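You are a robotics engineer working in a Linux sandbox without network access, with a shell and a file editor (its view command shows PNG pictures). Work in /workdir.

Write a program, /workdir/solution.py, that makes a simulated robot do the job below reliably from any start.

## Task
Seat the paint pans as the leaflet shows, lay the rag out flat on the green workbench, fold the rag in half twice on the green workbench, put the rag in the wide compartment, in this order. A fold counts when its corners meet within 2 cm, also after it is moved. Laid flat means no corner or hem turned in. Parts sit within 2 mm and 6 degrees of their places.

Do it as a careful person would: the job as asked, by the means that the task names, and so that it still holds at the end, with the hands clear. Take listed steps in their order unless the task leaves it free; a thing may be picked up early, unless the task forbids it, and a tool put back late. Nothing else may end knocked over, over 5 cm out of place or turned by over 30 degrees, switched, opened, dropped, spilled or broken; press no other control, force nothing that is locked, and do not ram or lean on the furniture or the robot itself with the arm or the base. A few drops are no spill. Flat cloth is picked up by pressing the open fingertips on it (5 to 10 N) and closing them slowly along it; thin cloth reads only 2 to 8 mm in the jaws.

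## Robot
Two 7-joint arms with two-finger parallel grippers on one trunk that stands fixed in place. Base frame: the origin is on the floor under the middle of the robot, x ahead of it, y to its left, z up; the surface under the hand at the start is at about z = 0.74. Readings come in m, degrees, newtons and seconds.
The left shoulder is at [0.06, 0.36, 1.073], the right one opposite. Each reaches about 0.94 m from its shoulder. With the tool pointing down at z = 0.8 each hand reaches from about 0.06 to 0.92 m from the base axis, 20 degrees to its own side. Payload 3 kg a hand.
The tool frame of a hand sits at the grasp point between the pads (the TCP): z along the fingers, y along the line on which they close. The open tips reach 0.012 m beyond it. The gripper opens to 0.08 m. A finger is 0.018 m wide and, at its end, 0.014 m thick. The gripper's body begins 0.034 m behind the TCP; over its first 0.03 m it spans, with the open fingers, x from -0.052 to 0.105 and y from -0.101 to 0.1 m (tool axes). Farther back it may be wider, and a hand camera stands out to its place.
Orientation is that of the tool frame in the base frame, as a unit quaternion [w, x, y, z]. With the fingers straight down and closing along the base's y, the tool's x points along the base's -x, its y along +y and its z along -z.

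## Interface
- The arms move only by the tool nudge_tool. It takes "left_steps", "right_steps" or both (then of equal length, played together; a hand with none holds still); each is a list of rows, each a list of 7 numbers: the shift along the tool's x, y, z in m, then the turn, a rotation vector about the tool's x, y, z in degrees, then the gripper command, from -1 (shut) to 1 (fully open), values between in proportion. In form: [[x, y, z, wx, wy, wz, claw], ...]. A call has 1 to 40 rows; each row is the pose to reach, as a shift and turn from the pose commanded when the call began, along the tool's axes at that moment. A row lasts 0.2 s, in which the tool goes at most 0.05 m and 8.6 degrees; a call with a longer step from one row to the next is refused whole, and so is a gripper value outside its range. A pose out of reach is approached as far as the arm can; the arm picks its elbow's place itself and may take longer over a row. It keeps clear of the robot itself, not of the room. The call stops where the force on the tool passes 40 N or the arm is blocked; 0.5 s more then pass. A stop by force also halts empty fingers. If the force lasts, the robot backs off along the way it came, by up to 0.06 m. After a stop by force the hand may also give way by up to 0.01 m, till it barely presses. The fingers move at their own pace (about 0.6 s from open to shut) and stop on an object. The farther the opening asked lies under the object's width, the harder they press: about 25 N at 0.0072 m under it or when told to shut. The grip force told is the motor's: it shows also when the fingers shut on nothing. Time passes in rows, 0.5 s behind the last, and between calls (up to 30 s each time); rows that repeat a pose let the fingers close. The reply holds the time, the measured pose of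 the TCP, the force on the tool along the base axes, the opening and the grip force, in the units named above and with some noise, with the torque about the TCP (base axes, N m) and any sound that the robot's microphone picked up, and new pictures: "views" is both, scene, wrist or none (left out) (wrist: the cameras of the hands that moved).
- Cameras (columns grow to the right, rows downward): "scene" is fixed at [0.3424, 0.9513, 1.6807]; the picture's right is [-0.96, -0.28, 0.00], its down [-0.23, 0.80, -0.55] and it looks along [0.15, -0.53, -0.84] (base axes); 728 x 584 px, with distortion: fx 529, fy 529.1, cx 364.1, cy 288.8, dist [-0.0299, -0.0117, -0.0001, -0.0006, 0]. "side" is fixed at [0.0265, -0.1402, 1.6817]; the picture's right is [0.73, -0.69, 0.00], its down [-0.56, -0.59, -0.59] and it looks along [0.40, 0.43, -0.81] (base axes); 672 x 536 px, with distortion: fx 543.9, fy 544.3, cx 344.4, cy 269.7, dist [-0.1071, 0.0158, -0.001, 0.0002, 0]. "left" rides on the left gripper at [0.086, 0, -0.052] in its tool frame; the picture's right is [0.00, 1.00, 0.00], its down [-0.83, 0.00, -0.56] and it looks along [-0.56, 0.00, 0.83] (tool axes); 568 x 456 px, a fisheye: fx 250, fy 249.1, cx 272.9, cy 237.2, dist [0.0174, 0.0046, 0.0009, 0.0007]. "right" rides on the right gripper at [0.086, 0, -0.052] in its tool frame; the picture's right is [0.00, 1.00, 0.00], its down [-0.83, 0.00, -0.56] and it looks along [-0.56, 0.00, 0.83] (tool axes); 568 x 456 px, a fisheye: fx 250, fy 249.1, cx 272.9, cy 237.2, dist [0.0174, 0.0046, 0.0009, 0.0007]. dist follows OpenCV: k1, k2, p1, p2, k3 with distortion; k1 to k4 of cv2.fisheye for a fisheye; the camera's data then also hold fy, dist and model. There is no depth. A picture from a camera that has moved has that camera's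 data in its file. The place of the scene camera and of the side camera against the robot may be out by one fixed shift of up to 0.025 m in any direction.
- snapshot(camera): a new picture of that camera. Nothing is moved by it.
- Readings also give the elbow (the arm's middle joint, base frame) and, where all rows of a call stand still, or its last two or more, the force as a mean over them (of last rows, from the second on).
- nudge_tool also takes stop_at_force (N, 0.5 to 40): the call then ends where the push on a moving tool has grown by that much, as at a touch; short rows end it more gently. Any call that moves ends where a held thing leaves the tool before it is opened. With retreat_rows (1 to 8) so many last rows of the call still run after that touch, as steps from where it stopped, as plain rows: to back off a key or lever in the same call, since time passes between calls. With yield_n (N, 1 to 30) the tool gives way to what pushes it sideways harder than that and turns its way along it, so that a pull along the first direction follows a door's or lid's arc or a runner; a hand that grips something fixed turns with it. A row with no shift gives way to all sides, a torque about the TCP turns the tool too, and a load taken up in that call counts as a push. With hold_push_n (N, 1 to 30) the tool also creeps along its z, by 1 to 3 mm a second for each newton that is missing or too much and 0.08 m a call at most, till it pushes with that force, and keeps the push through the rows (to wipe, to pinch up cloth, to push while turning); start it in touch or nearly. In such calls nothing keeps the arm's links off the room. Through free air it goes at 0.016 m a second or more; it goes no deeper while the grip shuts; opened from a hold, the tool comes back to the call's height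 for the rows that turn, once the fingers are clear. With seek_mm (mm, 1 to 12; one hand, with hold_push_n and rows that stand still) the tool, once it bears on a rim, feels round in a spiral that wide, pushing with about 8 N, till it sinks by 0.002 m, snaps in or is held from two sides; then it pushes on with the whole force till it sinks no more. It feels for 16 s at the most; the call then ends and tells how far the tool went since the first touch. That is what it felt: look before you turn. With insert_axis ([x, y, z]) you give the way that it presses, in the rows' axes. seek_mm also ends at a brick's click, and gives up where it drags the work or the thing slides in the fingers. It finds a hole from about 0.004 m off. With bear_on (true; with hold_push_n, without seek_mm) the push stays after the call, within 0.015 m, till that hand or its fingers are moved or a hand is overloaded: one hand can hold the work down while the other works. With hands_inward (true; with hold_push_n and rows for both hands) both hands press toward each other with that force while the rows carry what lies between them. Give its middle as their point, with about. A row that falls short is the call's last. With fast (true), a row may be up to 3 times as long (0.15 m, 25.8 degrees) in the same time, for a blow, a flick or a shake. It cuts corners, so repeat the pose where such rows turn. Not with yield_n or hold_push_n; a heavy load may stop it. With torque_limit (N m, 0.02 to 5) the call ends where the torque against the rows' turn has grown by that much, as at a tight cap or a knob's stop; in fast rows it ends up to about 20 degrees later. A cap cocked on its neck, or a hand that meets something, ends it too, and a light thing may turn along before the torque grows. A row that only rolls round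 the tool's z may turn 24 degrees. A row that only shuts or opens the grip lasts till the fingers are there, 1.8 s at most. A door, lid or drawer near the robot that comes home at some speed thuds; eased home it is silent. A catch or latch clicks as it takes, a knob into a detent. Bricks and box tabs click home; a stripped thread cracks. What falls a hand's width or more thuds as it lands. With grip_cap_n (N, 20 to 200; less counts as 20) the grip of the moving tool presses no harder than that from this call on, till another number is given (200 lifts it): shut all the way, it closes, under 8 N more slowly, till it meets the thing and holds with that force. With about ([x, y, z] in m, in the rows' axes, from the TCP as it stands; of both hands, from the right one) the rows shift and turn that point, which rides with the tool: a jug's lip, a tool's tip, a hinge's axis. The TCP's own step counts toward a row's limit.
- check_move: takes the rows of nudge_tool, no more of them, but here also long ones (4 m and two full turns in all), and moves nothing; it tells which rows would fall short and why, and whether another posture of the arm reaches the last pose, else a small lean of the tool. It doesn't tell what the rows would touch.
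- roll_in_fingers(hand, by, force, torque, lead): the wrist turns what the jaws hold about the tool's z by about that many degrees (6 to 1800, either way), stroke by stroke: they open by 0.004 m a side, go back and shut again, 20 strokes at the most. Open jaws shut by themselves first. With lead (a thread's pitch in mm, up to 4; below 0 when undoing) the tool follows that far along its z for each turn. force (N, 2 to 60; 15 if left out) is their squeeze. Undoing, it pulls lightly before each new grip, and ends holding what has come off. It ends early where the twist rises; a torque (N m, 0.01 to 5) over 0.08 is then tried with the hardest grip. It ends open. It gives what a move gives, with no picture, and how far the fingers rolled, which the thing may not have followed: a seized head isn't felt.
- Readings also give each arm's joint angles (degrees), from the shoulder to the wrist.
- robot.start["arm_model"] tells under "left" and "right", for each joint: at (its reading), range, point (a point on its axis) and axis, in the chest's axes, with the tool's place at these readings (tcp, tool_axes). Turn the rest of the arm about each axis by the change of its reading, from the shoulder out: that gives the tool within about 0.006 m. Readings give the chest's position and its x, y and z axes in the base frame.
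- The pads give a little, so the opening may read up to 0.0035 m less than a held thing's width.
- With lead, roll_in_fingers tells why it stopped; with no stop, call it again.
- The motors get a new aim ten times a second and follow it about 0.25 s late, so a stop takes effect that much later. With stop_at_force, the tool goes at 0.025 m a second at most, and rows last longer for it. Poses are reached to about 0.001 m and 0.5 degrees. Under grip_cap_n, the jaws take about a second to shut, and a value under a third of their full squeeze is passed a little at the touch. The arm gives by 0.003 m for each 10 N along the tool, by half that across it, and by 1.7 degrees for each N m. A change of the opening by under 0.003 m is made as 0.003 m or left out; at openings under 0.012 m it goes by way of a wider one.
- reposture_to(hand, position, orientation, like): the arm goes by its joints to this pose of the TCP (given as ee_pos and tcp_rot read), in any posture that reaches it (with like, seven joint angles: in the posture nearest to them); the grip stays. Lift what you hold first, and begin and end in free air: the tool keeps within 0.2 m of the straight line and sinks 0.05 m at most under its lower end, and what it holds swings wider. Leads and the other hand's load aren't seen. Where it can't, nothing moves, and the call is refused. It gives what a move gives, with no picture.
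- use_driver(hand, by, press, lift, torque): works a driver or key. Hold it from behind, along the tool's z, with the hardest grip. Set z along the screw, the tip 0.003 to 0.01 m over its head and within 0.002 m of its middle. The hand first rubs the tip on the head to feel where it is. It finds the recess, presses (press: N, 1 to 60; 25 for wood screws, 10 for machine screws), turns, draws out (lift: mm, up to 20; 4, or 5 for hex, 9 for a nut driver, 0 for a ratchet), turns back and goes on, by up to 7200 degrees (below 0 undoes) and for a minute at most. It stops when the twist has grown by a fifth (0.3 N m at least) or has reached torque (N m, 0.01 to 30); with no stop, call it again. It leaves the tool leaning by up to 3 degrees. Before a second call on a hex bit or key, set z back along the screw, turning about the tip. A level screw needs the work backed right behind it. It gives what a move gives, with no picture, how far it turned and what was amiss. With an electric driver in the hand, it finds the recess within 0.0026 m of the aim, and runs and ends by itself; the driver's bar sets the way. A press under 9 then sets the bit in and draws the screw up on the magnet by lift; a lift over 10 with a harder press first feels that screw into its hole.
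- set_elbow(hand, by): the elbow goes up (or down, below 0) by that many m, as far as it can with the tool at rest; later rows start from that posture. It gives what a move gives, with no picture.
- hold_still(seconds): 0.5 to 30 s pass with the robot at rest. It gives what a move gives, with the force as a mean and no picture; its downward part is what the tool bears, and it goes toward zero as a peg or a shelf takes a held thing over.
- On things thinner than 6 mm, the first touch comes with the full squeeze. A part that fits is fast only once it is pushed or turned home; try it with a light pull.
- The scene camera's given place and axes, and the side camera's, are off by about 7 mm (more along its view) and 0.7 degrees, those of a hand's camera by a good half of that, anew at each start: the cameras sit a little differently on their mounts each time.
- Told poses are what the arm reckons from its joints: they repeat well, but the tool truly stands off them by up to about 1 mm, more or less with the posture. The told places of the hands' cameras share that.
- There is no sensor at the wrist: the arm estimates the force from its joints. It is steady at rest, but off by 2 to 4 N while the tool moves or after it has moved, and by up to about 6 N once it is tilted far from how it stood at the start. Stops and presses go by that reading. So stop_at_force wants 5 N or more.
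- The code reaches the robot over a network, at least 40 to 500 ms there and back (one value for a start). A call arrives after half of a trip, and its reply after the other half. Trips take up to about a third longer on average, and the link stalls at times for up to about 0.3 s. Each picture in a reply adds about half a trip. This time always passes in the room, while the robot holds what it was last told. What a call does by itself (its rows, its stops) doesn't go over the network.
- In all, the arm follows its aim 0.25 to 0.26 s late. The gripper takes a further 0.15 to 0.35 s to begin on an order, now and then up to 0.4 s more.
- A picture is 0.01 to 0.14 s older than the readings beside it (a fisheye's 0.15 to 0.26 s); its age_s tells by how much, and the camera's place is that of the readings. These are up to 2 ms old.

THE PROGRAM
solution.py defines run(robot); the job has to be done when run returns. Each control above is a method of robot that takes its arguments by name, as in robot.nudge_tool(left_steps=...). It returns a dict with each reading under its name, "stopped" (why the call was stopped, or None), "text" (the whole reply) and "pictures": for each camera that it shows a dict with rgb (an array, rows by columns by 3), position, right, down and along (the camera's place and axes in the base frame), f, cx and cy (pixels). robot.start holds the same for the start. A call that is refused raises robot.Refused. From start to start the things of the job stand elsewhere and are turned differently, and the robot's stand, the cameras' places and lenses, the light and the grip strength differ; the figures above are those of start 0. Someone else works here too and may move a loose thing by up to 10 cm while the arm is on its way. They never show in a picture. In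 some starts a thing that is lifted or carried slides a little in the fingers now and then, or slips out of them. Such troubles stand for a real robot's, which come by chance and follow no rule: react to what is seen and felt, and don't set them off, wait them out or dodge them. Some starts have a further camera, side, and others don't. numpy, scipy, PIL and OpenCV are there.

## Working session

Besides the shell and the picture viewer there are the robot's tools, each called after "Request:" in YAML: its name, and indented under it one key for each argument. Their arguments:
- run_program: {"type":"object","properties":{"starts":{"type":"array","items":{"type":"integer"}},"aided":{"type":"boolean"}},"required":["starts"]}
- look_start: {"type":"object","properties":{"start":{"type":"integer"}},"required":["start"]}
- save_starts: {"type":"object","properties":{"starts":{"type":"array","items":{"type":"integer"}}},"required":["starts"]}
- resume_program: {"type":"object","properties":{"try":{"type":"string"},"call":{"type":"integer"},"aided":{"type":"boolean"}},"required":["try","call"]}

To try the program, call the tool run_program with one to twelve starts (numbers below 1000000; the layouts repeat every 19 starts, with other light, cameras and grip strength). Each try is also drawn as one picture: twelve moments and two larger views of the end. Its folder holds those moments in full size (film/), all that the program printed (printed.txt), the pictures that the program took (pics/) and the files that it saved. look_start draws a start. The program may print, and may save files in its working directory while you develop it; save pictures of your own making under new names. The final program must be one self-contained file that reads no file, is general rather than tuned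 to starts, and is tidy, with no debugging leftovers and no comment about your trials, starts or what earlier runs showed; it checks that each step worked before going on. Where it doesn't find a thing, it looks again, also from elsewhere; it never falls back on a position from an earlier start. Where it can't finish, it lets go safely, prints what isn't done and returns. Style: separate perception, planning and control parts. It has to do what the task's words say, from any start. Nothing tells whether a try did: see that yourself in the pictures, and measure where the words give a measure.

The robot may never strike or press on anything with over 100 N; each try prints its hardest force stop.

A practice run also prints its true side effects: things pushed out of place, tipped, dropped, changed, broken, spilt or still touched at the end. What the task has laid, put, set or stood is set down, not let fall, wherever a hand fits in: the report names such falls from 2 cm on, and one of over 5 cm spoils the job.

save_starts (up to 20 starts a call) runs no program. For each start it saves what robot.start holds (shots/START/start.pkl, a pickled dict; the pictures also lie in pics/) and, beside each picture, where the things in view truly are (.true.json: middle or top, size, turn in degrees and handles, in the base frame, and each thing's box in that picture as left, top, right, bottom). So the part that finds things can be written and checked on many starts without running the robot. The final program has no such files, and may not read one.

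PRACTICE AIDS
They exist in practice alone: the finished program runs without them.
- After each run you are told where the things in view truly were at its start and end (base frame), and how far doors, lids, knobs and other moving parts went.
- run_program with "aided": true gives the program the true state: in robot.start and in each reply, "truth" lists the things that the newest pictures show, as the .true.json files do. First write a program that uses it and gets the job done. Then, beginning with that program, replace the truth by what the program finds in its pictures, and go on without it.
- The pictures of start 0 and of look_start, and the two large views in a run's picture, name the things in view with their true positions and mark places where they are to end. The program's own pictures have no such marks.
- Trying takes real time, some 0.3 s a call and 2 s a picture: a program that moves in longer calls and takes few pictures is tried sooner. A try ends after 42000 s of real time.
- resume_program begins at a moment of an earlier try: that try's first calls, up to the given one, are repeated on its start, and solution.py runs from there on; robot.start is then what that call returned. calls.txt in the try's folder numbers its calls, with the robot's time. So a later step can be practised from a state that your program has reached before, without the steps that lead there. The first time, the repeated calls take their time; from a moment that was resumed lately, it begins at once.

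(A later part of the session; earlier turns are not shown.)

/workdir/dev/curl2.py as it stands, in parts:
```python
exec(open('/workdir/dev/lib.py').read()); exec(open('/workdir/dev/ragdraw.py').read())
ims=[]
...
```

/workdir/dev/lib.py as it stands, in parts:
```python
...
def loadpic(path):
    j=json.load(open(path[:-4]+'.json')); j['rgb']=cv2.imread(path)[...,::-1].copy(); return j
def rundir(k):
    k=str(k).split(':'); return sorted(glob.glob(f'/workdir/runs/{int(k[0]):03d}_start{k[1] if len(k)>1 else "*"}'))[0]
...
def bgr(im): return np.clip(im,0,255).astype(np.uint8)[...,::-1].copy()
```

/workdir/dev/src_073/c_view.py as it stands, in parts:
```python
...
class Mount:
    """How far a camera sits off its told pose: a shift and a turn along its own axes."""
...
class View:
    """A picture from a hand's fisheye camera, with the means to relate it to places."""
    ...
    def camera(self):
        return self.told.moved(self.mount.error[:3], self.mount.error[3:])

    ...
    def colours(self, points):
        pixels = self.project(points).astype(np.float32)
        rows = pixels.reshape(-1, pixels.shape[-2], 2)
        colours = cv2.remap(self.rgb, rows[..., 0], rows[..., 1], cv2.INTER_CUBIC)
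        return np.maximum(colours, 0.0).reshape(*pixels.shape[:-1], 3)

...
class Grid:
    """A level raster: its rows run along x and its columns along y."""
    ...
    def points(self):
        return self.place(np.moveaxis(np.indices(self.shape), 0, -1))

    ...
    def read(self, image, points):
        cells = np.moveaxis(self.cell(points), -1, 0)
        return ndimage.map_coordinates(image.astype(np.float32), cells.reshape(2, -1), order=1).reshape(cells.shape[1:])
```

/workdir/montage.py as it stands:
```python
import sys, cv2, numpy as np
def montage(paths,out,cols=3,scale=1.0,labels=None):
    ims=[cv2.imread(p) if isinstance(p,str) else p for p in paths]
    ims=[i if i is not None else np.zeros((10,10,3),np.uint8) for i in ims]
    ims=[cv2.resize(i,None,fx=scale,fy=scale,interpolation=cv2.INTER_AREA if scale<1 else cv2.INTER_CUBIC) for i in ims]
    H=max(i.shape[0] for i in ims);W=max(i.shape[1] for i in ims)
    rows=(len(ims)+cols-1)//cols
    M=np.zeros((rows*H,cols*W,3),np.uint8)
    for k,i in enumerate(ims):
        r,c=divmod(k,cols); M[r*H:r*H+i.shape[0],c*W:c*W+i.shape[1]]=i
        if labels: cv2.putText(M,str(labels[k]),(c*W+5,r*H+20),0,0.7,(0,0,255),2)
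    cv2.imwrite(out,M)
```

Request:
run_program:
  starts: [100,101,102,103,104,105,106,107,108,109,110,111]
  aided: false

```text
start 100: the program ran to its end; ended at 1622 s after 827 calls; force stops 0; side effects: none; picture: runs/077_start100/film.png
truly, at the start (base frame, m): yellow paint pan middle [0.408, 0.73, 0.756], turned 1.0 degrees; orange paint pan middle [0.361, 0.651, 0.756], turned -3.0 degrees; red paint pan middle [0.408, 0.566, 0.756], turned 0.0 degrees; pink paint pan middle [0.307, 0.489, 0.753], turned 128.0 degrees; purple paint pan middle [0.335, 0.851, 0.756], turned -179.0 degrees; blue paint pan middle [0.408, 0.484, 0.756], turned 3.0 degrees; teal paint pan middle [0.408, 0.648, 0.756], turned -3.0 degrees; green paint pan middle [0.345, 0.566, 0.756], turned -1.0 degrees; brown paint pan middle [0.311, 0.763, 0.753], turned -22.0 degrees; black paint pan middle [0.409, 0.859, 0.756], turned -35.0 degrees; rag middle [0.544, 0.139, 0.765], its own corners [[0.593, 0.138, 0.741], [0.554, 0.255, 0.754], [0.568, 0.145, 0.792], [0.53, 0.005, 0.741]], 23% lying open; green workbench top [0.707, 0.618, 0.74], turned 90.0 degrees; wide compartment top [0.577, 0.742, 0.755], turned 90.0 degrees; paint board middle [0.515, 0.648, 0.75], turned -90.0 degrees; sketch box middle [0.577, 0.648, 0.761], turned -90.0 degrees
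truly, at the end (base frame, m): yellow paint pan middle [0.635, 0.599, 0.762], turned -90.0 degrees; orange paint pan middle [0.634, 0.566, 0.762], turned -90.0 degrees; red paint pan middle [0.634, 0.532, 0.762], turned -90.0 degrees; pink paint pan middle [0.634, 0.497, 0.762], turned -90.0 degrees; purple paint pan middle [0.634, 0.463, 0.762], turned 90.0 degrees; blue paint pan middle [0.533, 0.599, 0.762], turned -90.0 degrees; teal paint pan middle [0.532, 0.566, 0.762], turned -90.0 degrees; green paint pan middle [0.532, 0.532, 0.762], turned -90.0 degrees; brown paint pan middle [0.532, 0.498, 0.762], turned -90.0 degrees; black paint pan middle [0.532, 0.464, 0.762], turned 89.0 degrees; rag middle [0.586, 0.746, 0.759], its own corners [[0.507, 0.811, 0.765], [0.505, 0.813, 0.761], [0.503, 0.81, 0.762], [0.504, 0.813, 0.762]], 26% lying open; green workbench top [0.707, 0.618, 0.74], turned 90.0 degrees; wide compartment top [0.579, 0.742, 0.755], turned 90.0 degrees; paint board middle [0.515, 0.648, 0.75], turned -90.0 degrees; sketch box middle [0.579, 0.649, 0.761], turned -90.0 degrees; paint leaflet middle [0.851, 0.619, 0.873], turned -89.0 degrees
Setback: the second fold is not true.
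The pans are seated, and the rag lies folded in the wide compartment.

start 101: the program ran to its end; ended at 1433 s after 647 calls; force stops 0; side effects: none; picture: runs/077_start101/film.png
truly, at the start (base frame, m): yellow paint pan middle [0.408, 0.652, 0.756], turned -118.0 degrees; orange paint pan middle [0.345, 0.572, 0.756], turned -91.0 degrees; red paint pan middle [0.408, 0.466, 0.756], turned 0.0 degrees; pink paint pan middle [0.345, 0.384, 0.756], turned 2.0 degrees; purple paint pan middle [0.333, 0.75, 0.756], turned 93.0 degrees; blue paint pan middle [0.408, 0.384, 0.756], turned 3.0 degrees; teal paint pan middle [0.408, 0.548, 0.756], turned -3.0 degrees; green paint pan middle [0.307, 0.502, 0.753], turned -48.0 degrees; brown paint pan middle [0.342, 0.646, 0.756], turned 174.0 degrees; black paint pan middle [0.408, 0.712, 0.756], turned -2.0 degrees; rag middle [0.539, 0.048, 0.765], its own corners [[0.583, 0.067, 0.741], [0.523, 0.141, 0.741], [0.597, 0.086, 0.788], [0.565, -0.075, 0.742]], 20% lying open; green workbench top [0.707, 0.518, 0.74], turned 90.0 degrees; wide compartment top [0.577, 0.642, 0.755], turned 90.0 degrees; paint board middle [0.515, 0.548, 0.75], turned -90.0 degrees; sketch box middle [0.577, 0.548, 0.761], turned -90.0 degrees
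truly, at the end (base frame, m): yellow paint pan middle [0.632, 0.499, 0.762], turned 90.0 degrees; orange paint pan middle [0.633, 0.466, 0.762], turned -90.0 degrees; red paint pan middle [0.633, 0.431, 0.762], turned -90.0 degrees; pink paint pan middle [0.633, 0.398, 0.762], turned -90.0 degrees; purple paint pan middle [0.633, 0.363, 0.762], turned 90.0 degrees; blue paint pan middle [0.531, 0.5, 0.762], turned -90.0 degrees; teal paint pan middle [0.531, 0.465, 0.762], turned -90.0 degrees; green paint pan middle [0.531, 0.431, 0.762], turned -89.0 degrees; brown paint pan middle [0.531, 0.397, 0.762], turned 89.0 degrees; black paint pan middle [0.53, 0.363, 0.762], turned -90.0 degrees; rag middle [0.581, 0.651, 0.759], its own corners [[0.496, 0.712, 0.759], [0.498, 0.714, 0.758], [0.5, 0.713, 0.768], [0.497, 0.709, 0.768]], 27% lying open; green workbench top [0.707, 0.518, 0.74], turned 90.0 degrees; wide compartment top [0.577, 0.642, 0.755], turned 90.0 degrees; paint board middle [0.515, 0.548, 0.75], turned -90.0 degrees; sketch box middle [0.577, 0.548, 0.761], turned -90.0 degrees; paint leaflet middle [0.841, 0.523, 0.873], turned -93.0 degrees
Setback: the corners of the folded rag do not meet.
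Setback: the corners of the folded rag do not meet.
The pans are seated, and the rag lies folded in the wide compartment.

start 102: the program ran to its end; ended at 646 s after 333 calls; force stops 0; side effects: none; picture: runs/077_start102/film.png
truly, at the start (base frame, m): yellow paint pan middle [0.404, 0.643, 0.756], turned 103.0 degrees; orange paint pan middle [0.351, 0.557, 0.756], turned -175.0 degrees; red paint pan middle [0.408, 0.466, 0.756], turned 0.0 degrees; pink paint pan middle [0.345, 0.384, 0.756], turned 2.0 degrees; purple paint pan middle [0.323, 0.745, 0.756], turned 81.0 degrees; blue paint pan middle [0.408, 0.384, 0.756], turned 3.0 degrees; teal paint pan middle [0.408, 0.548, 0.756], turned -3.0 degrees; green paint pan middle [0.345, 0.466, 0.756], turned -1.0 degrees; brown paint pan middle [0.314, 0.685, 0.754], turned -35.0 degrees; black paint pan middle [0.336, 0.614, 0.756], turned -92.0 degrees; rag middle [0.537, 0.063, 0.766], its own corners [[0.587, 0.079, 0.743], [0.516, 0.135, 0.741], [0.585, 0.132, 0.791], [0.545, -0.049, 0.741]], 20% lying open; green workbench top [0.707, 0.518, 0.74], turned 90.0 degrees; wide compartment top [0.577, 0.642, 0.755], turned 90.0 degrees; paint board middle [0.515, 0.548, 0.75], turned -90.0 degrees; sketch box middle [0.577, 0.548, 0.761], turned -90.0 degrees
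truly, at the end (base frame, m): yellow paint pan middle [0.632, 0.498, 0.762], turned 90.0 degrees; orange paint pan middle [0.632, 0.464, 0.762], turned 90.0 degrees; red paint pan middle [0.632, 0.43, 0.762], turned -90.0 degrees; pink paint pan middle [0.632, 0.397, 0.762], turned -90.0 degrees; purple paint pan middle [0.632, 0.362, 0.762], turned 90.0 degrees; blue paint pan middle [0.53, 0.498, 0.762], turned -90.0 degrees; teal paint pan middle [0.53, 0.464, 0.762], turned -90.0 degrees; green paint pan middle [0.53, 0.43, 0.762], turned -90.0 degrees; brown paint pan middle [0.53, 0.396, 0.762], turned -90.0 degrees; black paint pan middle [0.53, 0.362, 0.762], turned -90.0 degrees; rag middle [0.579, 0.645, 0.761], its own corners [[0.502, 0.715, 0.762], [0.508, 0.715, 0.756], [0.512, 0.714, 0.758], [0.497, 0.713, 0.76]], 26% lying open; green workbench top [0.707, 0.518, 0.74], turned 90.0 degrees; wide compartment top [0.576, 0.641, 0.755], turned 90.0 degrees; paint board middle [0.515, 0.548, 0.75], turned -90.0 degrees; sketch box middle [0.576, 0.548, 0.761], turned -90.0 degrees; paint leaflet middle [0.844, 0.563, 0.873], turned -84.0 degrees
The pans are seated, and the rag lies folded in the wide compartment.

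start 103: the program ran to its end; ended at 847 s after 405 calls; force stops 0; side effects: none; picture: runs/077_start103/film.png
truly, at the start (base frame, m): yellow paint pan middle [0.36, 0.608, 0.756], turned 86.0 degrees; orange paint pan middle [0.295, 0.498, 0.756], turned 3.0 degrees; red paint pan middle [0.358, 0.416, 0.756], turned 0.0 degrees; pink paint pan middle [0.295, 0.334, 0.756], turned 2.0 degrees; purple paint pan middle [0.261, 0.642, 0.754], turned 108.0 degrees; blue paint pan middle [0.358, 0.334, 0.756], turned 3.0 degrees; teal paint pan middle [0.362, 0.481, 0.756], turned 106.0 degrees; green paint pan middle [0.273, 0.419, 0.756], turned 75.0 degrees; brown paint pan middle [0.272, 0.567, 0.756], turned -100.0 degrees; black paint pan middle [0.294, 0.709, 0.756], turned -126.0 degrees; rag middle [0.52, -0.003, 0.766], its own corners [[0.584, 0.018, 0.749], [0.508, 0.092, 0.75], [0.579, 0.038, 0.804], [0.539, -0.109, 0.741]], 20% lying open; green workbench top [0.657, 0.468, 0.74], turned 90.0 degrees; wide compartment top [0.527, 0.592, 0.755], turned 90.0 degrees
truly, at the end (base frame, m): yellow paint pan middle [0.583, 0.449, 0.762], turned 90.0 degrees; orange paint pan middle [0.583, 0.415, 0.762], turned -90.0 degrees; red paint pan middle [0.583, 0.381, 0.762], turned -90.0 degrees; pink paint pan middle [0.583, 0.347, 0.762], turned -90.0 degrees; purple paint pan middle [0.583, 0.313, 0.762], turned 90.0 degrees; blue paint pan middle [0.48, 0.449, 0.762], turned -90.0 degrees; teal paint pan middle [0.481, 0.415, 0.762], turned 89.0 degrees; green paint pan middle [0.481, 0.381, 0.762], turned -90.0 degrees; brown paint pan middle [0.481, 0.346, 0.762], turned -90.0 degrees; black paint pan middle [0.481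, 0.313, 0.762], turned 89.0 degrees; rag middle [0.529, 0.603, 0.759], its own corners [[0.448, 0.667, 0.758], [0.446, 0.667, 0.756], [0.445, 0.664, 0.762], [0.443, 0.662, 0.757]], 27% lying open; green workbench top [0.657, 0.468, 0.74], turned 90.0 degrees; wide compartment top [0.527, 0.591, 0.755], turned 90.0 degrees; paint board middle [0.465, 0.498, 0.75], turned -90.0 degrees; sketch box middle [0.527, 0.498, 0.761], turned -90.0 degrees; paint leaflet middle [0.797, 0.424, 0.873], turned -95.0 degrees
The pans are seated, and the rag lies folded in the wide compartment.

start 104: the program ran to its end; ended at 1372 s after 688 calls; force stops 1, the hardest at 56 N; side effects: none; picture: runs/077_start104/film.png
truly, at the start (base frame, m): yellow paint pan middle [0.358, 0.68, 0.756], turned 1.0 degrees; orange paint pan middle [0.351, 0.761, 0.756], turned -89.0 degrees; red paint pan middle [0.358, 0.516, 0.756], turned 0.0 degrees; pink paint pan middle [0.295, 0.434, 0.756], turned 2.0 degrees; purple paint pan middle [0.261, 0.806, 0.753], turned -17.0 degrees; blue paint pan middle [0.358, 0.434, 0.756], turned 3.0 degrees; teal paint pan middle [0.343, 0.617, 0.756], turned -92.0 degrees; green paint pan middle [0.294, 0.5, 0.756], turned 37.0 degrees; brown paint pan middle [0.295, 0.68, 0.756], turned 0.0 degrees; black paint pan middle [0.358, 0.817, 0.756], turned -84.0 degrees; rag middle [0.504, 0.161, 0.765], its own corners [[0.563, 0.161, 0.755], [0.488, 0.246, 0.756], [0.531, 0.177, 0.814], [0.497, 0.041, 0.741]], 22% lying open; green workbench top [0.657, 0.568, 0.74], turned 90.0 degrees; wide compartment top [0.527, 0.691, 0.755], turned 90.0 degrees; blue t-shirt middle [0.715, -0.279, 0.735], its own corners (two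 of the hem, then the upper outer ends) [[0.72, -0.198, 0.702], [0.738, -0.274, 0.701], [0.617, -0.295, 0.701], [0.788, -0.218, 0.703]], the middle of its top edge [0.662, -0.371, 0.702], 17% lying open
truly, at the end (base frame, m): yellow paint pan middle [0.583, 0.549, 0.762], turned -90.0 degrees; orange paint pan middle [0.584, 0.515, 0.762], turned -90.0 degrees; red paint pan middle [0.584, 0.481, 0.762], turned -90.0 degrees; pink paint pan middle [0.583, 0.446, 0.762], turned -90.0 degrees; purple paint pan middle [0.583, 0.413, 0.762], turned -90.0 degrees; blue paint pan middle [0.482, 0.549, 0.762], turned -90.0 degrees; teal paint pan middle [0.481, 0.515, 0.762], turned -90.0 degrees; green paint pan middle [0.482, 0.481, 0.762], turned -90.0 degrees; brown paint pan middle [0.481, 0.447, 0.762], turned -90.0 degrees; black paint pan middle [0.481, 0.412, 0.762], turned -90.0 degrees; rag middle [0.533, 0.702, 0.759], its own corners [[0.449, 0.756, 0.767], [0.449, 0.763, 0.769], [0.451, 0.769, 0.759], [0.449, 0.767, 0.758]], 26% lying open; green workbench top [0.657, 0.568, 0.74], turned 90.0 degrees; wide compartment top [0.527, 0.691, 0.755], turned 90.0 degrees; paint board middle [0.465, 0.598, 0.75], turned -90.0 degrees; sketch box middle [0.527, 0.598, 0.761], turned -90.0 degrees; paint leaflet middle [0.805, 0.569, 0.873], turned -91.0 degrees
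The pans are seated, and the rag lies folded in the wide compartment.

start 105: the program ran to its end; ended at 2839 s after 1217 calls; force stops 0; side effects: none; picture: runs/077_start105/film.png
truly, at the start (base frame, m): yellow paint pan middle [0.408, 0.63, 0.756], turned 1.0 degrees; orange paint pan middle [0.308, 0.547, 0.753], turned -102.0 degrees; red paint pan middle [0.408, 0.495, 0.756], turned 73.0 degrees; pink paint pan middle [0.345, 0.384, 0.756], turned 2.0 degrees; purple paint pan middle [0.322, 0.702, 0.756], turned 107.0 degrees; blue paint pan middle [0.408, 0.384, 0.756], turned 3.0 degrees; teal paint pan middle [0.414, 0.562, 0.756], turned 133.0 degrees; green paint pan middle [0.329, 0.48, 0.756], turned 100.0 degrees; brown paint pan middle [0.326, 0.618, 0.756], turned 142.0 degrees; black paint pan middle [0.379, 0.737, 0.756], turned 177.0 degrees; rag middle [0.507, 0.028, 0.766], its own corners [[0.549, 0.032, 0.741], [0.5, 0.139, 0.743], [0.57, 0.082, 0.806], [0.477, -0.115, 0.741]], 23% lying open; green workbench top [0.707, 0.518, 0.74], turned 90.0 degrees; wide compartment top [0.577, 0.641, 0.755], turned 90.0 degrees; paint board middle [0.515, 0.548, 0.75], turned -90.0 degrees; sketch box middle [0.577, 0.548, 0.761], turned -90.0 degrees
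truly, at the end (base frame, m): yellow paint pan middle [0.633, 0.498, 0.762], turned -90.0 degrees; orange paint pan middle [0.632, 0.464, 0.762], turned 90.0 degrees; red paint pan middle [0.633, 0.43, 0.762], turned -90.0 degrees; pink paint pan middle [0.632, 0.396, 0.762], turned -90.0 degrees; purple paint pan middle [0.634, 0.362, 0.762], turned 90.0 degrees; blue paint pan middle [0.53, 0.498, 0.762], turned -90.0 degrees; teal paint pan middle [0.53, 0.464, 0.762], turned 90.0 degrees; green paint pan middle [0.531, 0.43, 0.762], turned 90.0 degrees; brown paint pan middle [0.53, 0.396, 0.762], turned 90.0 degrees; black paint pan middle [0.531, 0.362, 0.762], turned 90.0 degrees; rag middle [0.576, 0.651, 0.759], its own corners [[0.493, 0.709, 0.766], [0.492, 0.711, 0.761], [0.49, 0.713, 0.76], [0.495, 0.716, 0.76]], 26% lying open; green workbench top [0.707, 0.518, 0.74], turned 90.0 degrees; wide compartment top [0.577, 0.641, 0.755], turned 90.0 degrees; paint board middle [0.515, 0.548, 0.75], turned -90.0 degrees; sketch box middle [0.577, 0.547, 0.761], turned -90.0 degrees; paint leaflet middle [0.848, 0.458, 0.873], turned -93.0 degrees
Setback: the rag is in the compartment, but its corners do not meet.
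Setback: the corners of the folded rag do not meet.
Setback: the rag is in the compartment, but its corners do not meet.
The pans are seated, and the rag lies folded in the wide compartment.

start 106: the program ran to its end; ended at 1735 s after 778 calls; force stops 0; side effects: none; picture: runs/077_start106/film.png
truly, at the start (base frame, m): yellow paint pan middle [0.416, 0.613, 0.756], turned -150.0 degrees; orange paint pan middle [0.329, 0.762, 0.756], turned 90.0 degrees; red paint pan middle [0.408, 0.466, 0.756], turned 0.0 degrees; pink paint pan middle [0.345, 0.384, 0.756], turned 2.0 degrees; purple paint pan middle [0.345, 0.712, 0.756], turned -3.0 degrees; blue paint pan middle [0.408, 0.384, 0.756], turned 3.0 degrees; teal paint pan middle [0.4, 0.536, 0.756], turned 23.0 degrees; green paint pan middle [0.345, 0.466, 0.756], turned -1.0 degrees; brown paint pan middle [0.311, 0.554, 0.754], turned 61.0 degrees; black paint pan middle [0.356, 0.628, 0.756], turned -94.0 degrees; rag middle [0.589, 0.05, 0.765], its own corners [[0.624, 0.074, 0.741], [0.547, 0.141, 0.748], [0.611, 0.038, 0.792], [0.593, -0.097, 0.741]], 24% lying open; green workbench top [0.707, 0.518, 0.74], turned 90.0 degrees; wide compartment top [0.577, 0.641, 0.755], turned 90.0 degrees; paint board middle [0.515, 0.548, 0.75], turned -90.0 degrees; sketch box middle [0.577, 0.548, 0.761], turned -90.0 degrees
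truly, at the end (base frame, m): yellow paint pan middle [0.633, 0.501, 0.762], turned 89.0 degrees; orange paint pan middle [0.634, 0.467, 0.762], turned 90.0 degrees; red paint pan middle [0.633, 0.433, 0.762], turned -90.0 degrees; pink paint pan middle [0.634, 0.399, 0.762], turned -90.0 degrees; purple paint pan middle [0.634, 0.366, 0.762], turned -90.0 degrees; blue paint pan middle [0.531, 0.501, 0.762], turned -89.0 degrees; teal paint pan middle [0.531, 0.467, 0.762], turned -90.0 degrees; green paint pan middle [0.532, 0.432, 0.762], turned -90.0 degrees; brown paint pan middle [0.532, 0.399, 0.762], turned -89.0 degrees; black paint pan middle [0.532, 0.364, 0.762], turned -90.0 degrees; rag middle [0.582, 0.652, 0.76], its own corners [[0.501, 0.719, 0.758], [0.519, 0.704, 0.761], [0.503, 0.719, 0.763], [0.499, 0.717, 0.757]], 26% lying open; green workbench top [0.707, 0.518, 0.74], turned 90.0 degrees; wide compartment top [0.577, 0.644, 0.755], turned 90.0 degrees; paint board middle [0.515, 0.548, 0.75], turned -90.0 degrees; sketch box middle [0.577, 0.55, 0.761], turned -90.0 degrees; paint leaflet middle [0.843, 0.553, 0.873], turned -94.0 degrees
Setback: the rag does not lie folded in the compartment.
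The pans are seated, and the rag lies folded in the wide compartment.

start 107: the program ran to its end; ended at 1982 s after 778 calls; force stops 1, the hardest at 54 N; side effects: none; picture: runs/077_start107/film.png
truly, at the start (base frame, m): yellow paint pan middle [0.351, 0.723, 0.756], turned -44.0 degrees; orange paint pan middle [0.295, 0.648, 0.756], turned 3.0 degrees; red paint pan middle [0.358, 0.566, 0.756], turned 0.0 degrees; pink paint pan middle [0.295, 0.484, 0.756], turned 2.0 degrees; purple paint pan middle [0.254, 0.855, 0.747], turned 180.0 degrees; blue paint pan middle [0.373, 0.497, 0.756], turned 12.0 degrees; teal paint pan middle [0.356, 0.619, 0.756], turned -99.0 degrees; green paint pan middle [0.295, 0.566, 0.756], turned -1.0 degrees; brown paint pan middle [0.261, 0.717, 0.753], turned 37.0 degrees; black paint pan middle [0.328, 0.861, 0.756], turned 180.0 degrees; rag middle [0.463, 0.134, 0.766], its own corners [[0.511, 0.163, 0.745], [0.444, 0.236, 0.741], [0.508, 0.188, 0.777], [0.481, 0.026, 0.741]], 19% lying open; green workbench top [0.657, 0.618, 0.74], turned 90.0 degrees; wide compartment top [0.527, 0.741, 0.755], turned 90.0 degrees; sketch box middle [0.527, 0.648, 0.761], turned -90.0 degrees; paint board middle [0.465, 0.648, 0.75], turned -90.0 degrees; paint leaflet middle [0.772, 0.561, 0.873], turned -90.0 degrees
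truly, at the end (base frame, m): yellow paint pan middle [0.583, 0.599, 0.762], turned -90.0 degrees; orange paint pan middle [0.583, 0.565, 0.762], turned -90.0 degrees; red paint pan middle [0.583, 0.53, 0.762], turned -90.0 degrees; pink paint pan middle [0.583, 0.496, 0.762], turned -90.0 degrees; purple paint pan middle [0.582, 0.462, 0.762], turned 89.0 degrees; blue paint pan middle [0.481, 0.598, 0.762], turned -90.0 degrees; teal paint pan middle [0.481, 0.565, 0.762], turned -90.0 degrees; green paint pan middle [0.481, 0.53, 0.762], turned -90.0 degrees; brown paint pan middle [0.481, 0.496, 0.762], turned -90.0 degrees; black paint pan middle [0.481, 0.462, 0.762], turned 90.0 degrees; rag middle [0.535, 0.748, 0.759], its own corners [[0.453, 0.808, 0.763], [0.451, 0.812, 0.756], [0.448, 0.812, 0.758], [0.454, 0.815, 0.758]], 27% lying open; green workbench top [0.657, 0.618, 0.74], turned 90.0 degrees; wide compartment top [0.527, 0.741, 0.755], turned 90.0 degrees; paint board middle [0.465, 0.648, 0.75], turned -90.0 degrees; sketch box middle [0.527, 0.648, 0.761], turned -90.0 degrees; paint leaflet middle [0.795, 0.554, 0.873], turned -84.0 degrees
Setback: the second fold is not true.
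Setback: the second fold is not true.
The pans are seated, and the rag lies folded in the wide compartment.

start 108: the program ran to its end; ended at 824 s after 418 calls; force stops 0; side effects: none; picture: runs/077_start108/film.png
truly, at the start (base frame, m): yellow paint pan middle [0.358, 0.68, 0.756], turned 1.0 degrees; orange paint pan middle [0.295, 0.598, 0.756], turned 3.0 degrees; red paint pan middle [0.358, 0.516, 0.756], turned 0.0 degrees; pink paint pan middle [0.295, 0.434, 0.756], turned 2.0 degrees; purple paint pan middle [0.294, 0.816, 0.756], turned 74.0 degrees; blue paint pan middle [0.358, 0.434, 0.756], turned 3.0 degrees; teal paint pan middle [0.365, 0.582, 0.756], turned 50.0 degrees; green paint pan middle [0.281, 0.516, 0.756], turned 75.0 degrees; brown paint pan middle [0.249, 0.642, 0.747], turned -179.0 degrees; black paint pan middle [0.358, 0.762, 0.756], turned -2.0 degrees; rag middle [0.483, 0.084, 0.768], its own corners [[0.53, 0.105, 0.743], [0.457, 0.174, 0.741], [0.527, 0.156, 0.792], [0.473, -0.025, 0.741]], 20% lying open; green workbench top [0.657, 0.568, 0.74], turned 90.0 degrees; wide compartment top [0.527, 0.692, 0.755], turned 90.0 degrees
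truly, at the end (base frame, m): yellow paint pan middle [0.577, 0.548, 0.762], turned -89.0 degrees; orange paint pan middle [0.578, 0.514, 0.762], turned -89.0 degrees; red paint pan middle [0.579, 0.481, 0.762], turned -89.0 degrees; pink paint pan middle [0.579, 0.446, 0.762], turned -89.0 degrees; purple paint pan middle [0.58, 0.412, 0.762], turned 91.0 degrees; blue paint pan middle [0.475, 0.546, 0.762], turned -89.0 degrees; teal paint pan middle [0.476, 0.512, 0.762], turned -89.0 degrees; green paint pan middle [0.477, 0.479, 0.762], turned 91.0 degrees; brown paint pan middle [0.477, 0.445, 0.762], turned 91.0 degrees; black paint pan middle [0.478, 0.41, 0.762], turned -89.0 degrees; rag middle [0.522, 0.696, 0.759], its own corners [[0.44, 0.76, 0.759], [0.442, 0.765, 0.756], [0.437, 0.754, 0.765], [0.436, 0.754, 0.764]], 27% lying open; green workbench top [0.657, 0.568, 0.74], turned 90.0 degrees; wide compartment top [0.518, 0.69, 0.755], turned 91.0 degrees; paint board middle [0.465, 0.598, 0.75], turned -90.0 degrees; sketch box middle [0.52, 0.596, 0.761], turned -89.0 degrees; paint leaflet middle [0.777, 0.536, 0.873], turned -89.0 degrees
The pans are seated, and the rag lies folded in the wide compartment.

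start 109: the program ran to its end; ended at 805 s after 413 calls; force stops 0; side effects: none; picture: runs/077_start109/film.png
truly, at the start (base frame, m): yellow paint pan middle [0.351, 0.71, 0.756], turned 91.0 degrees; orange paint pan middle [0.293, 0.787, 0.756], turned -102.0 degrees; red paint pan middle [0.358, 0.577, 0.756], turned 90.0 degrees; pink paint pan middle [0.295, 0.484, 0.756], turned 2.0 degrees; purple paint pan middle [0.259, 0.86, 0.753], turned 108.0 degrees; blue paint pan middle [0.358, 0.484, 0.756], turned 3.0 degrees; teal paint pan middle [0.358, 0.648, 0.756], turned -3.0 degrees; green paint pan middle [0.258, 0.567, 0.753], turned 57.0 degrees; brown paint pan middle [0.295, 0.73, 0.756], turned 0.0 degrees; black paint pan middle [0.368, 0.83, 0.756], turned 96.0 degrees; rag middle [0.47, 0.1, 0.763], its own corners [[0.512, 0.124, 0.741], [0.423, 0.209, 0.752], [0.482, 0.105, 0.788], [0.483, -0.026, 0.741]], 25% lying open; green workbench top [0.657, 0.618, 0.74], turned 90.0 degrees; wide compartment top [0.527, 0.741, 0.755], turned 90.0 degrees; blue t-shirt middle [0.715, -0.229, 0.735], its own corners (two of the hem, then the upper outer ends) [[0.72, -0.148, 0.702], [0.738, -0.224, 0.701], [0.617, -0.245, 0.701], [0.788, -0.168, 0.703]], the middle of its top edge [0.662, -0.321, 0.702], 17% lying open
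truly, at the end (base frame, m): yellow paint pan middle [0.582, 0.599, 0.762], turned -89.0 degrees; orange paint pan middle [0.583, 0.565, 0.762], turned -89.0 degrees; red paint pan middle [0.584, 0.531, 0.762], turned 91.0 degrees; pink paint pan middle [0.585, 0.497, 0.762], turned -89.0 degrees; purple paint pan middle [0.586, 0.463, 0.762], turned 91.0 degrees; blue paint pan middle [0.48, 0.596, 0.762], turned -89.0 degrees; teal paint pan middle [0.482, 0.562, 0.762], turned -89.0 degrees; green paint pan middle [0.483, 0.528, 0.762], turned -89.0 degrees; brown paint pan middle [0.483, 0.494, 0.762], turned -88.0 degrees; black paint pan middle [0.484, 0.461, 0.762], turned -89.0 degrees; rag middle [0.529, 0.75, 0.759], its own corners [[0.445, 0.813, 0.76], [0.443, 0.811, 0.762], [0.444, 0.806, 0.765], [0.447, 0.813, 0.756]], 27% lying open; green workbench top [0.657, 0.618, 0.74], turned 90.0 degrees; wide compartment top [0.524, 0.74, 0.755], turned 91.0 degrees; paint board middle [0.465, 0.648, 0.75], turned -90.0 degrees; sketch box middle [0.526, 0.647, 0.761], turned -89.0 degrees; paint leaflet middle [0.799, 0.593, 0.873], turned -89.0 degrees
The pans are seated, and the rag lies folded in the wide compartment.

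start 110: the program ran to its end; ended at 1019 s after 469 calls; force stops 0; side effects: none; picture: runs/077_start110/film.png
truly, at the start (base frame, m): yellow paint pan middle [0.405, 0.65, 0.756], turned 143.0 degrees; orange paint pan middle [0.345, 0.548, 0.756], turned 3.0 degrees; red paint pan middle [0.408, 0.466, 0.756], turned 0.0 degrees; pink paint pan middle [0.345, 0.384, 0.756], turned 2.0 degrees; purple paint pan middle [0.312, 0.725, 0.754], turned -93.0 degrees; blue paint pan middle [0.408, 0.384, 0.756], turned 3.0 degrees; teal paint pan middle [0.408, 0.58, 0.756], turned -31.0 degrees; green paint pan middle [0.306, 0.457, 0.752], turned -164.0 degrees; brown paint pan middle [0.345, 0.63, 0.756], turned 0.0 degrees; black paint pan middle [0.403, 0.737, 0.756], turned -3.0 degrees; rag middle [0.481, 0.051, 0.769], its own corners [[0.526, 0.065, 0.741], [0.455, 0.143, 0.757], [0.552, 0.076, 0.775], [0.469, -0.073, 0.741]], 19% lying open; green workbench top [0.707, 0.518, 0.74], turned 90.0 degrees; wide compartment top [0.577, 0.642, 0.755], turned 90.0 degrees; paint board middle [0.515, 0.548, 0.75], turned -90.0 degrees; sketch box middle [0.577, 0.548, 0.761], turned -90.0 degrees
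truly, at the end (base frame, m): yellow paint pan middle [0.633, 0.498, 0.762], turned 91.0 degrees; orange paint pan middle [0.633, 0.464, 0.762], turned -90.0 degrees; red paint pan middle [0.632, 0.43, 0.762], turned -90.0 degrees; pink paint pan middle [0.632, 0.396, 0.762], turned -90.0 degrees; purple paint pan middle [0.633, 0.362, 0.762], turned -90.0 degrees; blue paint pan middle [0.53, 0.497, 0.762], turned -90.0 degrees; teal paint pan middle [0.53, 0.464, 0.762], turned -90.0 degrees; green paint pan middle [0.531, 0.429, 0.762], turned 90.0 degrees; brown paint pan middle [0.531, 0.396, 0.762], turned -90.0 degrees; black paint pan middle [0.531, 0.362, 0.762], turned -90.0 degrees; rag middle [0.584, 0.646, 0.759], its own corners [[0.505, 0.713, 0.761], [0.499, 0.71, 0.764], [0.501, 0.708, 0.766], [0.508, 0.713, 0.756]], 26% lying open; green workbench top [0.707, 0.518, 0.74], turned 90.0 degrees; wide compartment top [0.577, 0.641, 0.755], turned 90.0 degrees; paint board middle [0.515, 0.548, 0.75], turned -90.0 degrees; sketch box middle [0.577, 0.547, 0.761], turned -90.0 degrees; paint leaflet middle [0.844, 0.591, 0.873], turned -86.0 degrees
Setback: the corners of the folded rag do not meet.
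The pans are seated, and the rag lies folded in the wide compartment.

start 111: the program ran to its end; ended at 2007 s after 816 calls; force stops 1, the hardest at 50 N; side effects: none; picture: runs/077_start111/film.png
truly, at the start (base frame, m): yellow paint pan middle [0.408, 0.73, 0.756], turned 1.0 degrees; orange paint pan middle [0.309, 0.629, 0.753], turned 67.0 degrees; red paint pan middle [0.408, 0.566, 0.756], turned 0.0 degrees; pink paint pan middle [0.345, 0.484, 0.756], turned 2.0 degrees; purple paint pan middle [0.343, 0.825, 0.756], turned 126.0 degrees; blue paint pan middle [0.411, 0.507, 0.756], turned 82.0 degrees; teal paint pan middle [0.408, 0.648, 0.756], turned -3.0 degrees; green paint pan middle [0.345, 0.566, 0.756], turned -1.0 degrees; brown paint pan middle [0.361, 0.691, 0.756], turned 176.0 degrees; black paint pan middle [0.408, 0.812, 0.756], turned -2.0 degrees; rag middle [0.52, 0.154, 0.767], its own corners [[0.57, 0.168, 0.751], [0.513, 0.259, 0.742], [0.578, 0.207, 0.774], [0.569, 0.047, 0.742]], 20% lying open; green workbench top [0.707, 0.618, 0.74], turned 90.0 degrees; wide compartment top [0.577, 0.741, 0.755], turned 90.0 degrees; paint board middle [0.515, 0.648, 0.75], turned -90.0 degrees; sketch box middle [0.577, 0.648, 0.761], turned -90.0 degrees
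truly, at the end (base frame, m): yellow paint pan middle [0.633, 0.598, 0.762], turned -91.0 degrees; orange paint pan middle [0.633, 0.564, 0.762], turned -90.0 degrees; red paint pan middle [0.633, 0.53, 0.762], turned -90.0 degrees; pink paint pan middle [0.633, 0.496, 0.762], turned -90.0 degrees; purple paint pan middle [0.633, 0.462, 0.762], turned 91.0 degrees; blue paint pan middle [0.531, 0.598, 0.762], turned 90.0 degrees; teal paint pan middle [0.531, 0.564, 0.762], turned -90.0 degrees; green paint pan middle [0.531, 0.53, 0.762], turned -90.0 degrees; brown paint pan middle [0.531, 0.496, 0.762], turned 90.0 degrees; black paint pan middle [0.531, 0.462, 0.762], turned -90.0 degrees; rag middle [0.583, 0.746, 0.759], its own corners [[0.5, 0.811, 0.76], [0.498, 0.812, 0.756], [0.507, 0.807, 0.765], [0.501, 0.807, 0.766]], 26% lying open; green workbench top [0.707, 0.618, 0.74], turned 90.0 degrees; wide compartment top [0.577, 0.741, 0.755], turned 90.0 degrees; paint board middle [0.515, 0.648, 0.75], turned -90.0 degrees; sketch box middle [0.577, 0.647, 0.761], turned -90.0 degrees; paint leaflet middle [0.834, 0.657, 0.873], turned -89.0 degrees
Setback: the rag is in the compartment, but its corners do not meet.
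Setback: the corners of the folded rag do not meet.
Setback: the corners of the folded rag do not meet.
The pans are seated, and the rag lies folded in the wide compartment.
```

```bash
cd /workdir && cp solution.py dev/solution_077.py && cp -r src dev/src_077
ls runs/077_start106 runs/077_start106/film; ls runs/077_start106/pics | wc -l; ls runs/077_start106/pics | tail -12; for s in 104 107 111; do grep -v "s nudge_tool$\|s snapshot$" runs/077_start$s/calls.txt | head -8; done; cat dev/lib.py
```

```text
runs/077_start106:
calls.txt
film
film.png
pics
printed.txt
solution.py

runs/077_start106/film:
00_0s.png
01_57s.png
02_102s.png
03_165s.png
04_260s.png
05_407s.png
06_631s.png
07_827s.png
08_1021s.png
09_1193s.png
10_1481s.png
11_1735s.png
230
815_left.json
815_left.png
817_left.json
817_left.png
826_left.json
826_left.png
838_left.json
838_left.png
841_left.json
841_left.png
843_left.json
843_left.png
17 34.4 s reposture_to
81 146.5 s reposture_to
203 382.1 s reposture_to
489 849.9 s reposture_to
682 1362.1 s reposture_to
294 599.8 s reposture_to
362 794.8 s reposture_to
410 954.7 s reposture_to
492 1166.2 s reposture_to
562 1360.1 s reposture_to
577 1402.7 s reposture_to
772 1970.1 s reposture_to
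391 843.5 s reposture_to
543 1263.8 s reposture_to
759 1851.5 s reposture_to
import glob,json,sys,types,cv2,numpy as np
src=''.join(open(f).read() for f in sorted(glob.glob('/workdir/src/*.py')))
exec(compile(src,'SRC','exec'),globals())
np.set_printoptions(suppress=True,precision=2,linewidth=160)
sys.path.insert(0,'/workdir')
from montage import montage
def loadpic(path):
    j=json.load(open(path[:-4]+'.json')); j['rgb']=cv2.imread(path)[...,::-1].copy(); return j
def rundir(k):
    k=str(k).split(':'); return sorted(glob.glob(f'/workdir/runs/{int(k[0]):03d}_start{k[1] if len(k)>1 else "*"}'))[0]
def runviews(d,cam='left',mount=None):
    mount=mount or Mount(); out=[]
    for f in sorted(glob.glob(f'{rundir(d)}/pics/*_{cam}.png')):
        if '/000_' in f: continue
        v=View(loadpic(f),mount); v.name=f.split('/')[-1][:-4]; out.append(v)
    return out
def truth(s):
    T={}
    for f in glob.glob(f'/workdir/shots/{s%19}/pics/*.true.json'):
        for t in json.load(open(f))['things']: T[t['name']]=t
    return T
NAMES='purple pink red orange yellow black brown green teal blue'.split()
def bgr(im): return np.clip(im,0,255).astype(np.uint8)[...,::-1].copy()
```

View /workdir/runs/077_start106/film.png

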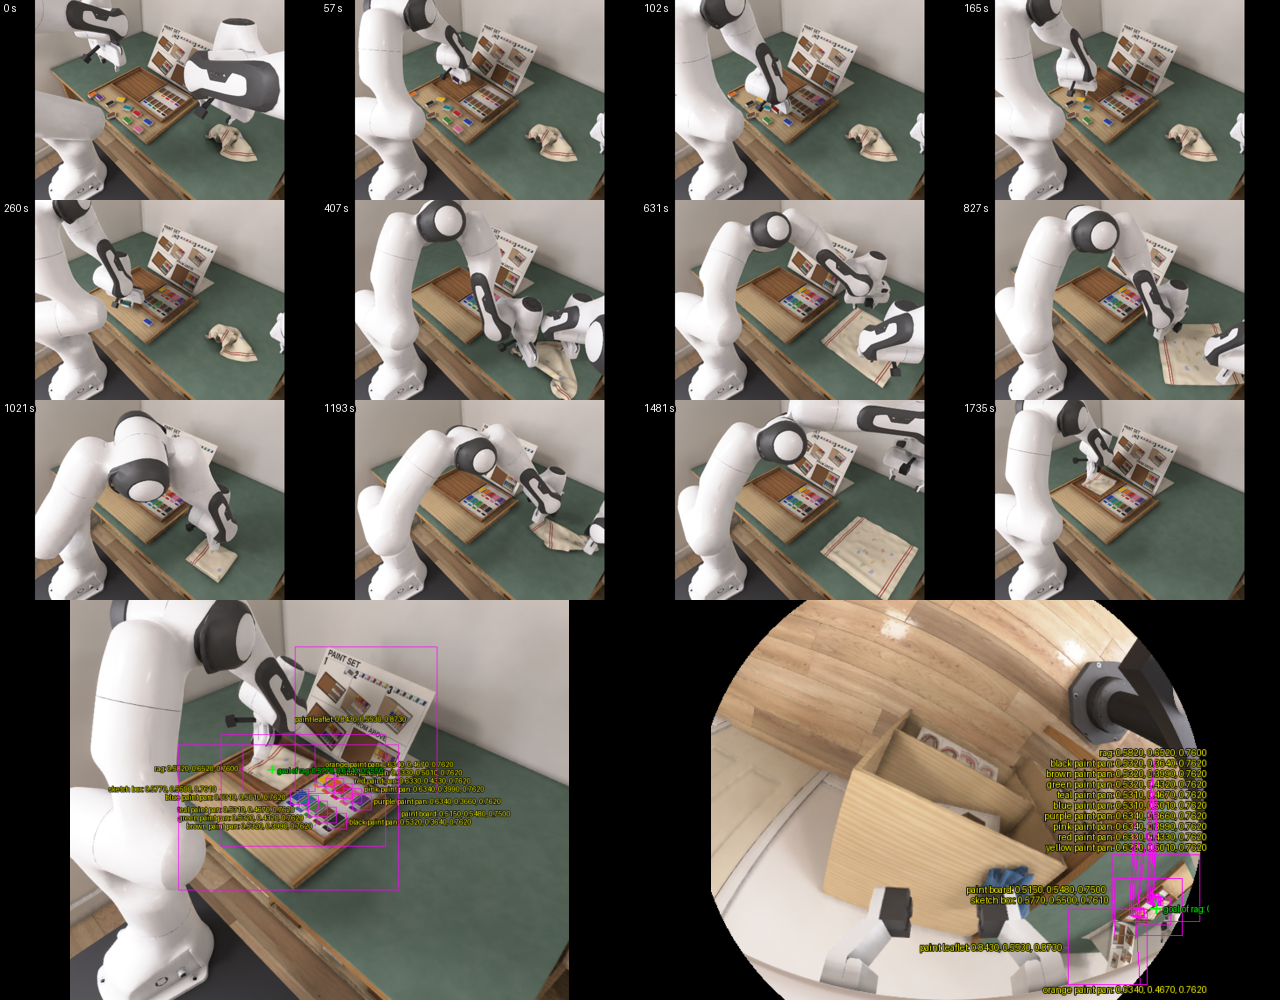

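```bash
cd /workdir && cat > dev/endpics.py <<'E'
exec(open('/workdir/dev/lib.py').read())
ims=[]
for k in sys.argv[1:]:
    fs=sorted(glob.glob(rundir(k)+'/pics/*_left.png'),key=lambda f:int(f.split('/')[-1].split('_')[0]))
    for f in fs[-2:]:
        im=cv2.imread(f)[150:330,170:390]; im=cv2.resize(im,None,fx=2.6,fy=2.6,interpolation=cv2.INTER_CUBIC); cv2.putText(im,k+' '+f[-12:-9],(4,16),0,.6,(0,255,255),1); ims.append(im[...,::-1].copy())
montage([i[...,::-1].copy() for i in ims],'v/a.png',2,1.0)
E
python dev/endpics.py 77:106 77:102
```

```text
(no output)
```

View /workdir/v/a.png

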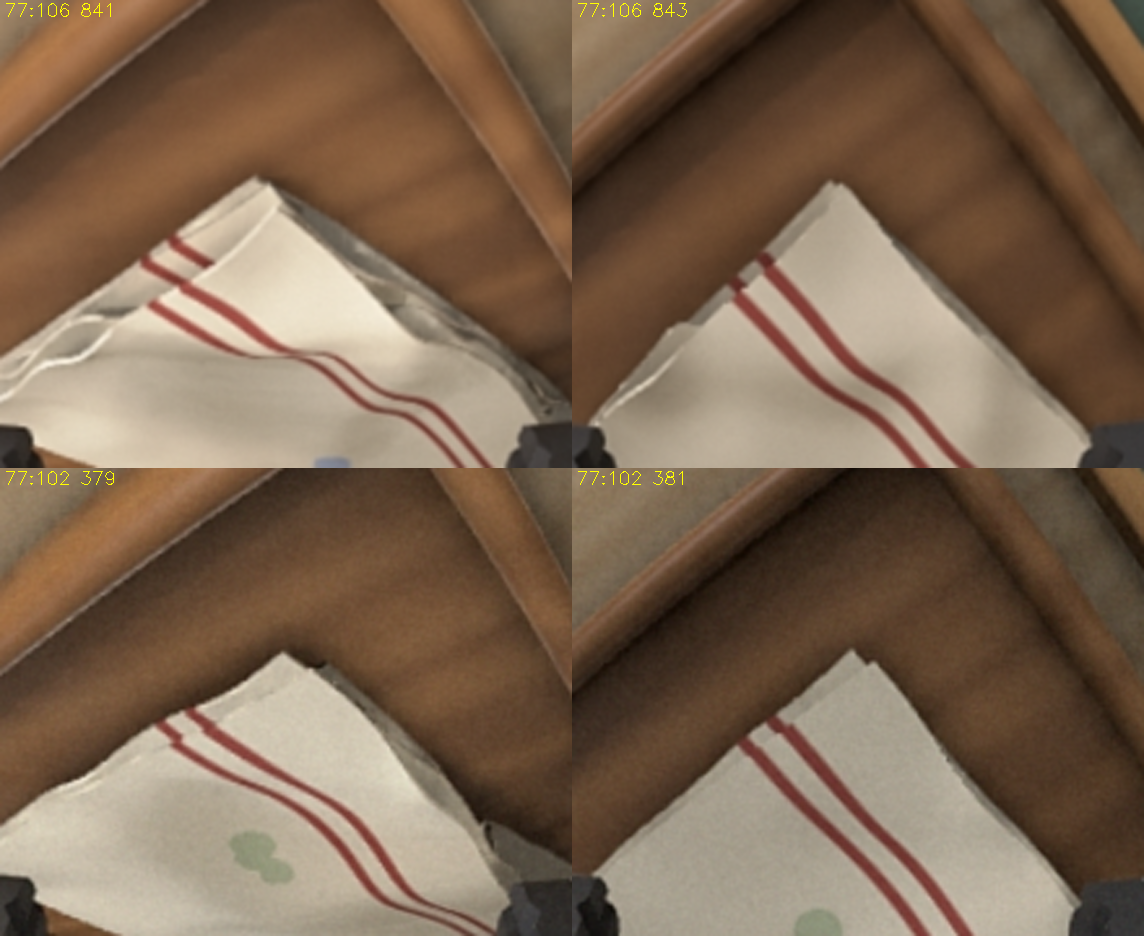

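```bash
cd /workdir && cat > dev/toppics.py <<'E'
# toppics.py cols scale RUN:START first last : rectified views round the point each camera looks at
exec(open('/workdir/dev/lib.py').read())
cols,scale,k,a,b=int(sys.argv[1]),float(sys.argv[2]),sys.argv[3],int(sys.argv[4]),int(sys.argv[5]); ims=[]
for f in sorted(glob.glob(rundir(k)+'/pics/*_left.png'),key=lambda f:int(f.split('/')[-1].split('_')[0])):
    n=int(f.split('/')[-1].split('_')[0])
    if not a<=n<=b: continue
    v=View(loadpic(f),Mount()); o=v.camera.origin; h=o[2]-.742
    if h>.2: im=bgr(v.colours(Grid(o,.23 if h>.35 else .2,.742,.001 if h>.35 else .001*.2/.23).points()))
    else: im=cv2.resize(cv2.imread(f)[150:340,180:370],(461,461),interpolation=cv2.INTER_CUBIC)
    im=np.ascontiguousarray(cv2.resize(im,(460,460))); cv2.putText(im,str(n),(4,20),0,.7,(0,255,255),2); ims.append(im)
montage(ims,'v/a.png',cols,scale)
E
python dev/toppics.py 4 0.85 77:106 745 820
```

```text
(no output)
```

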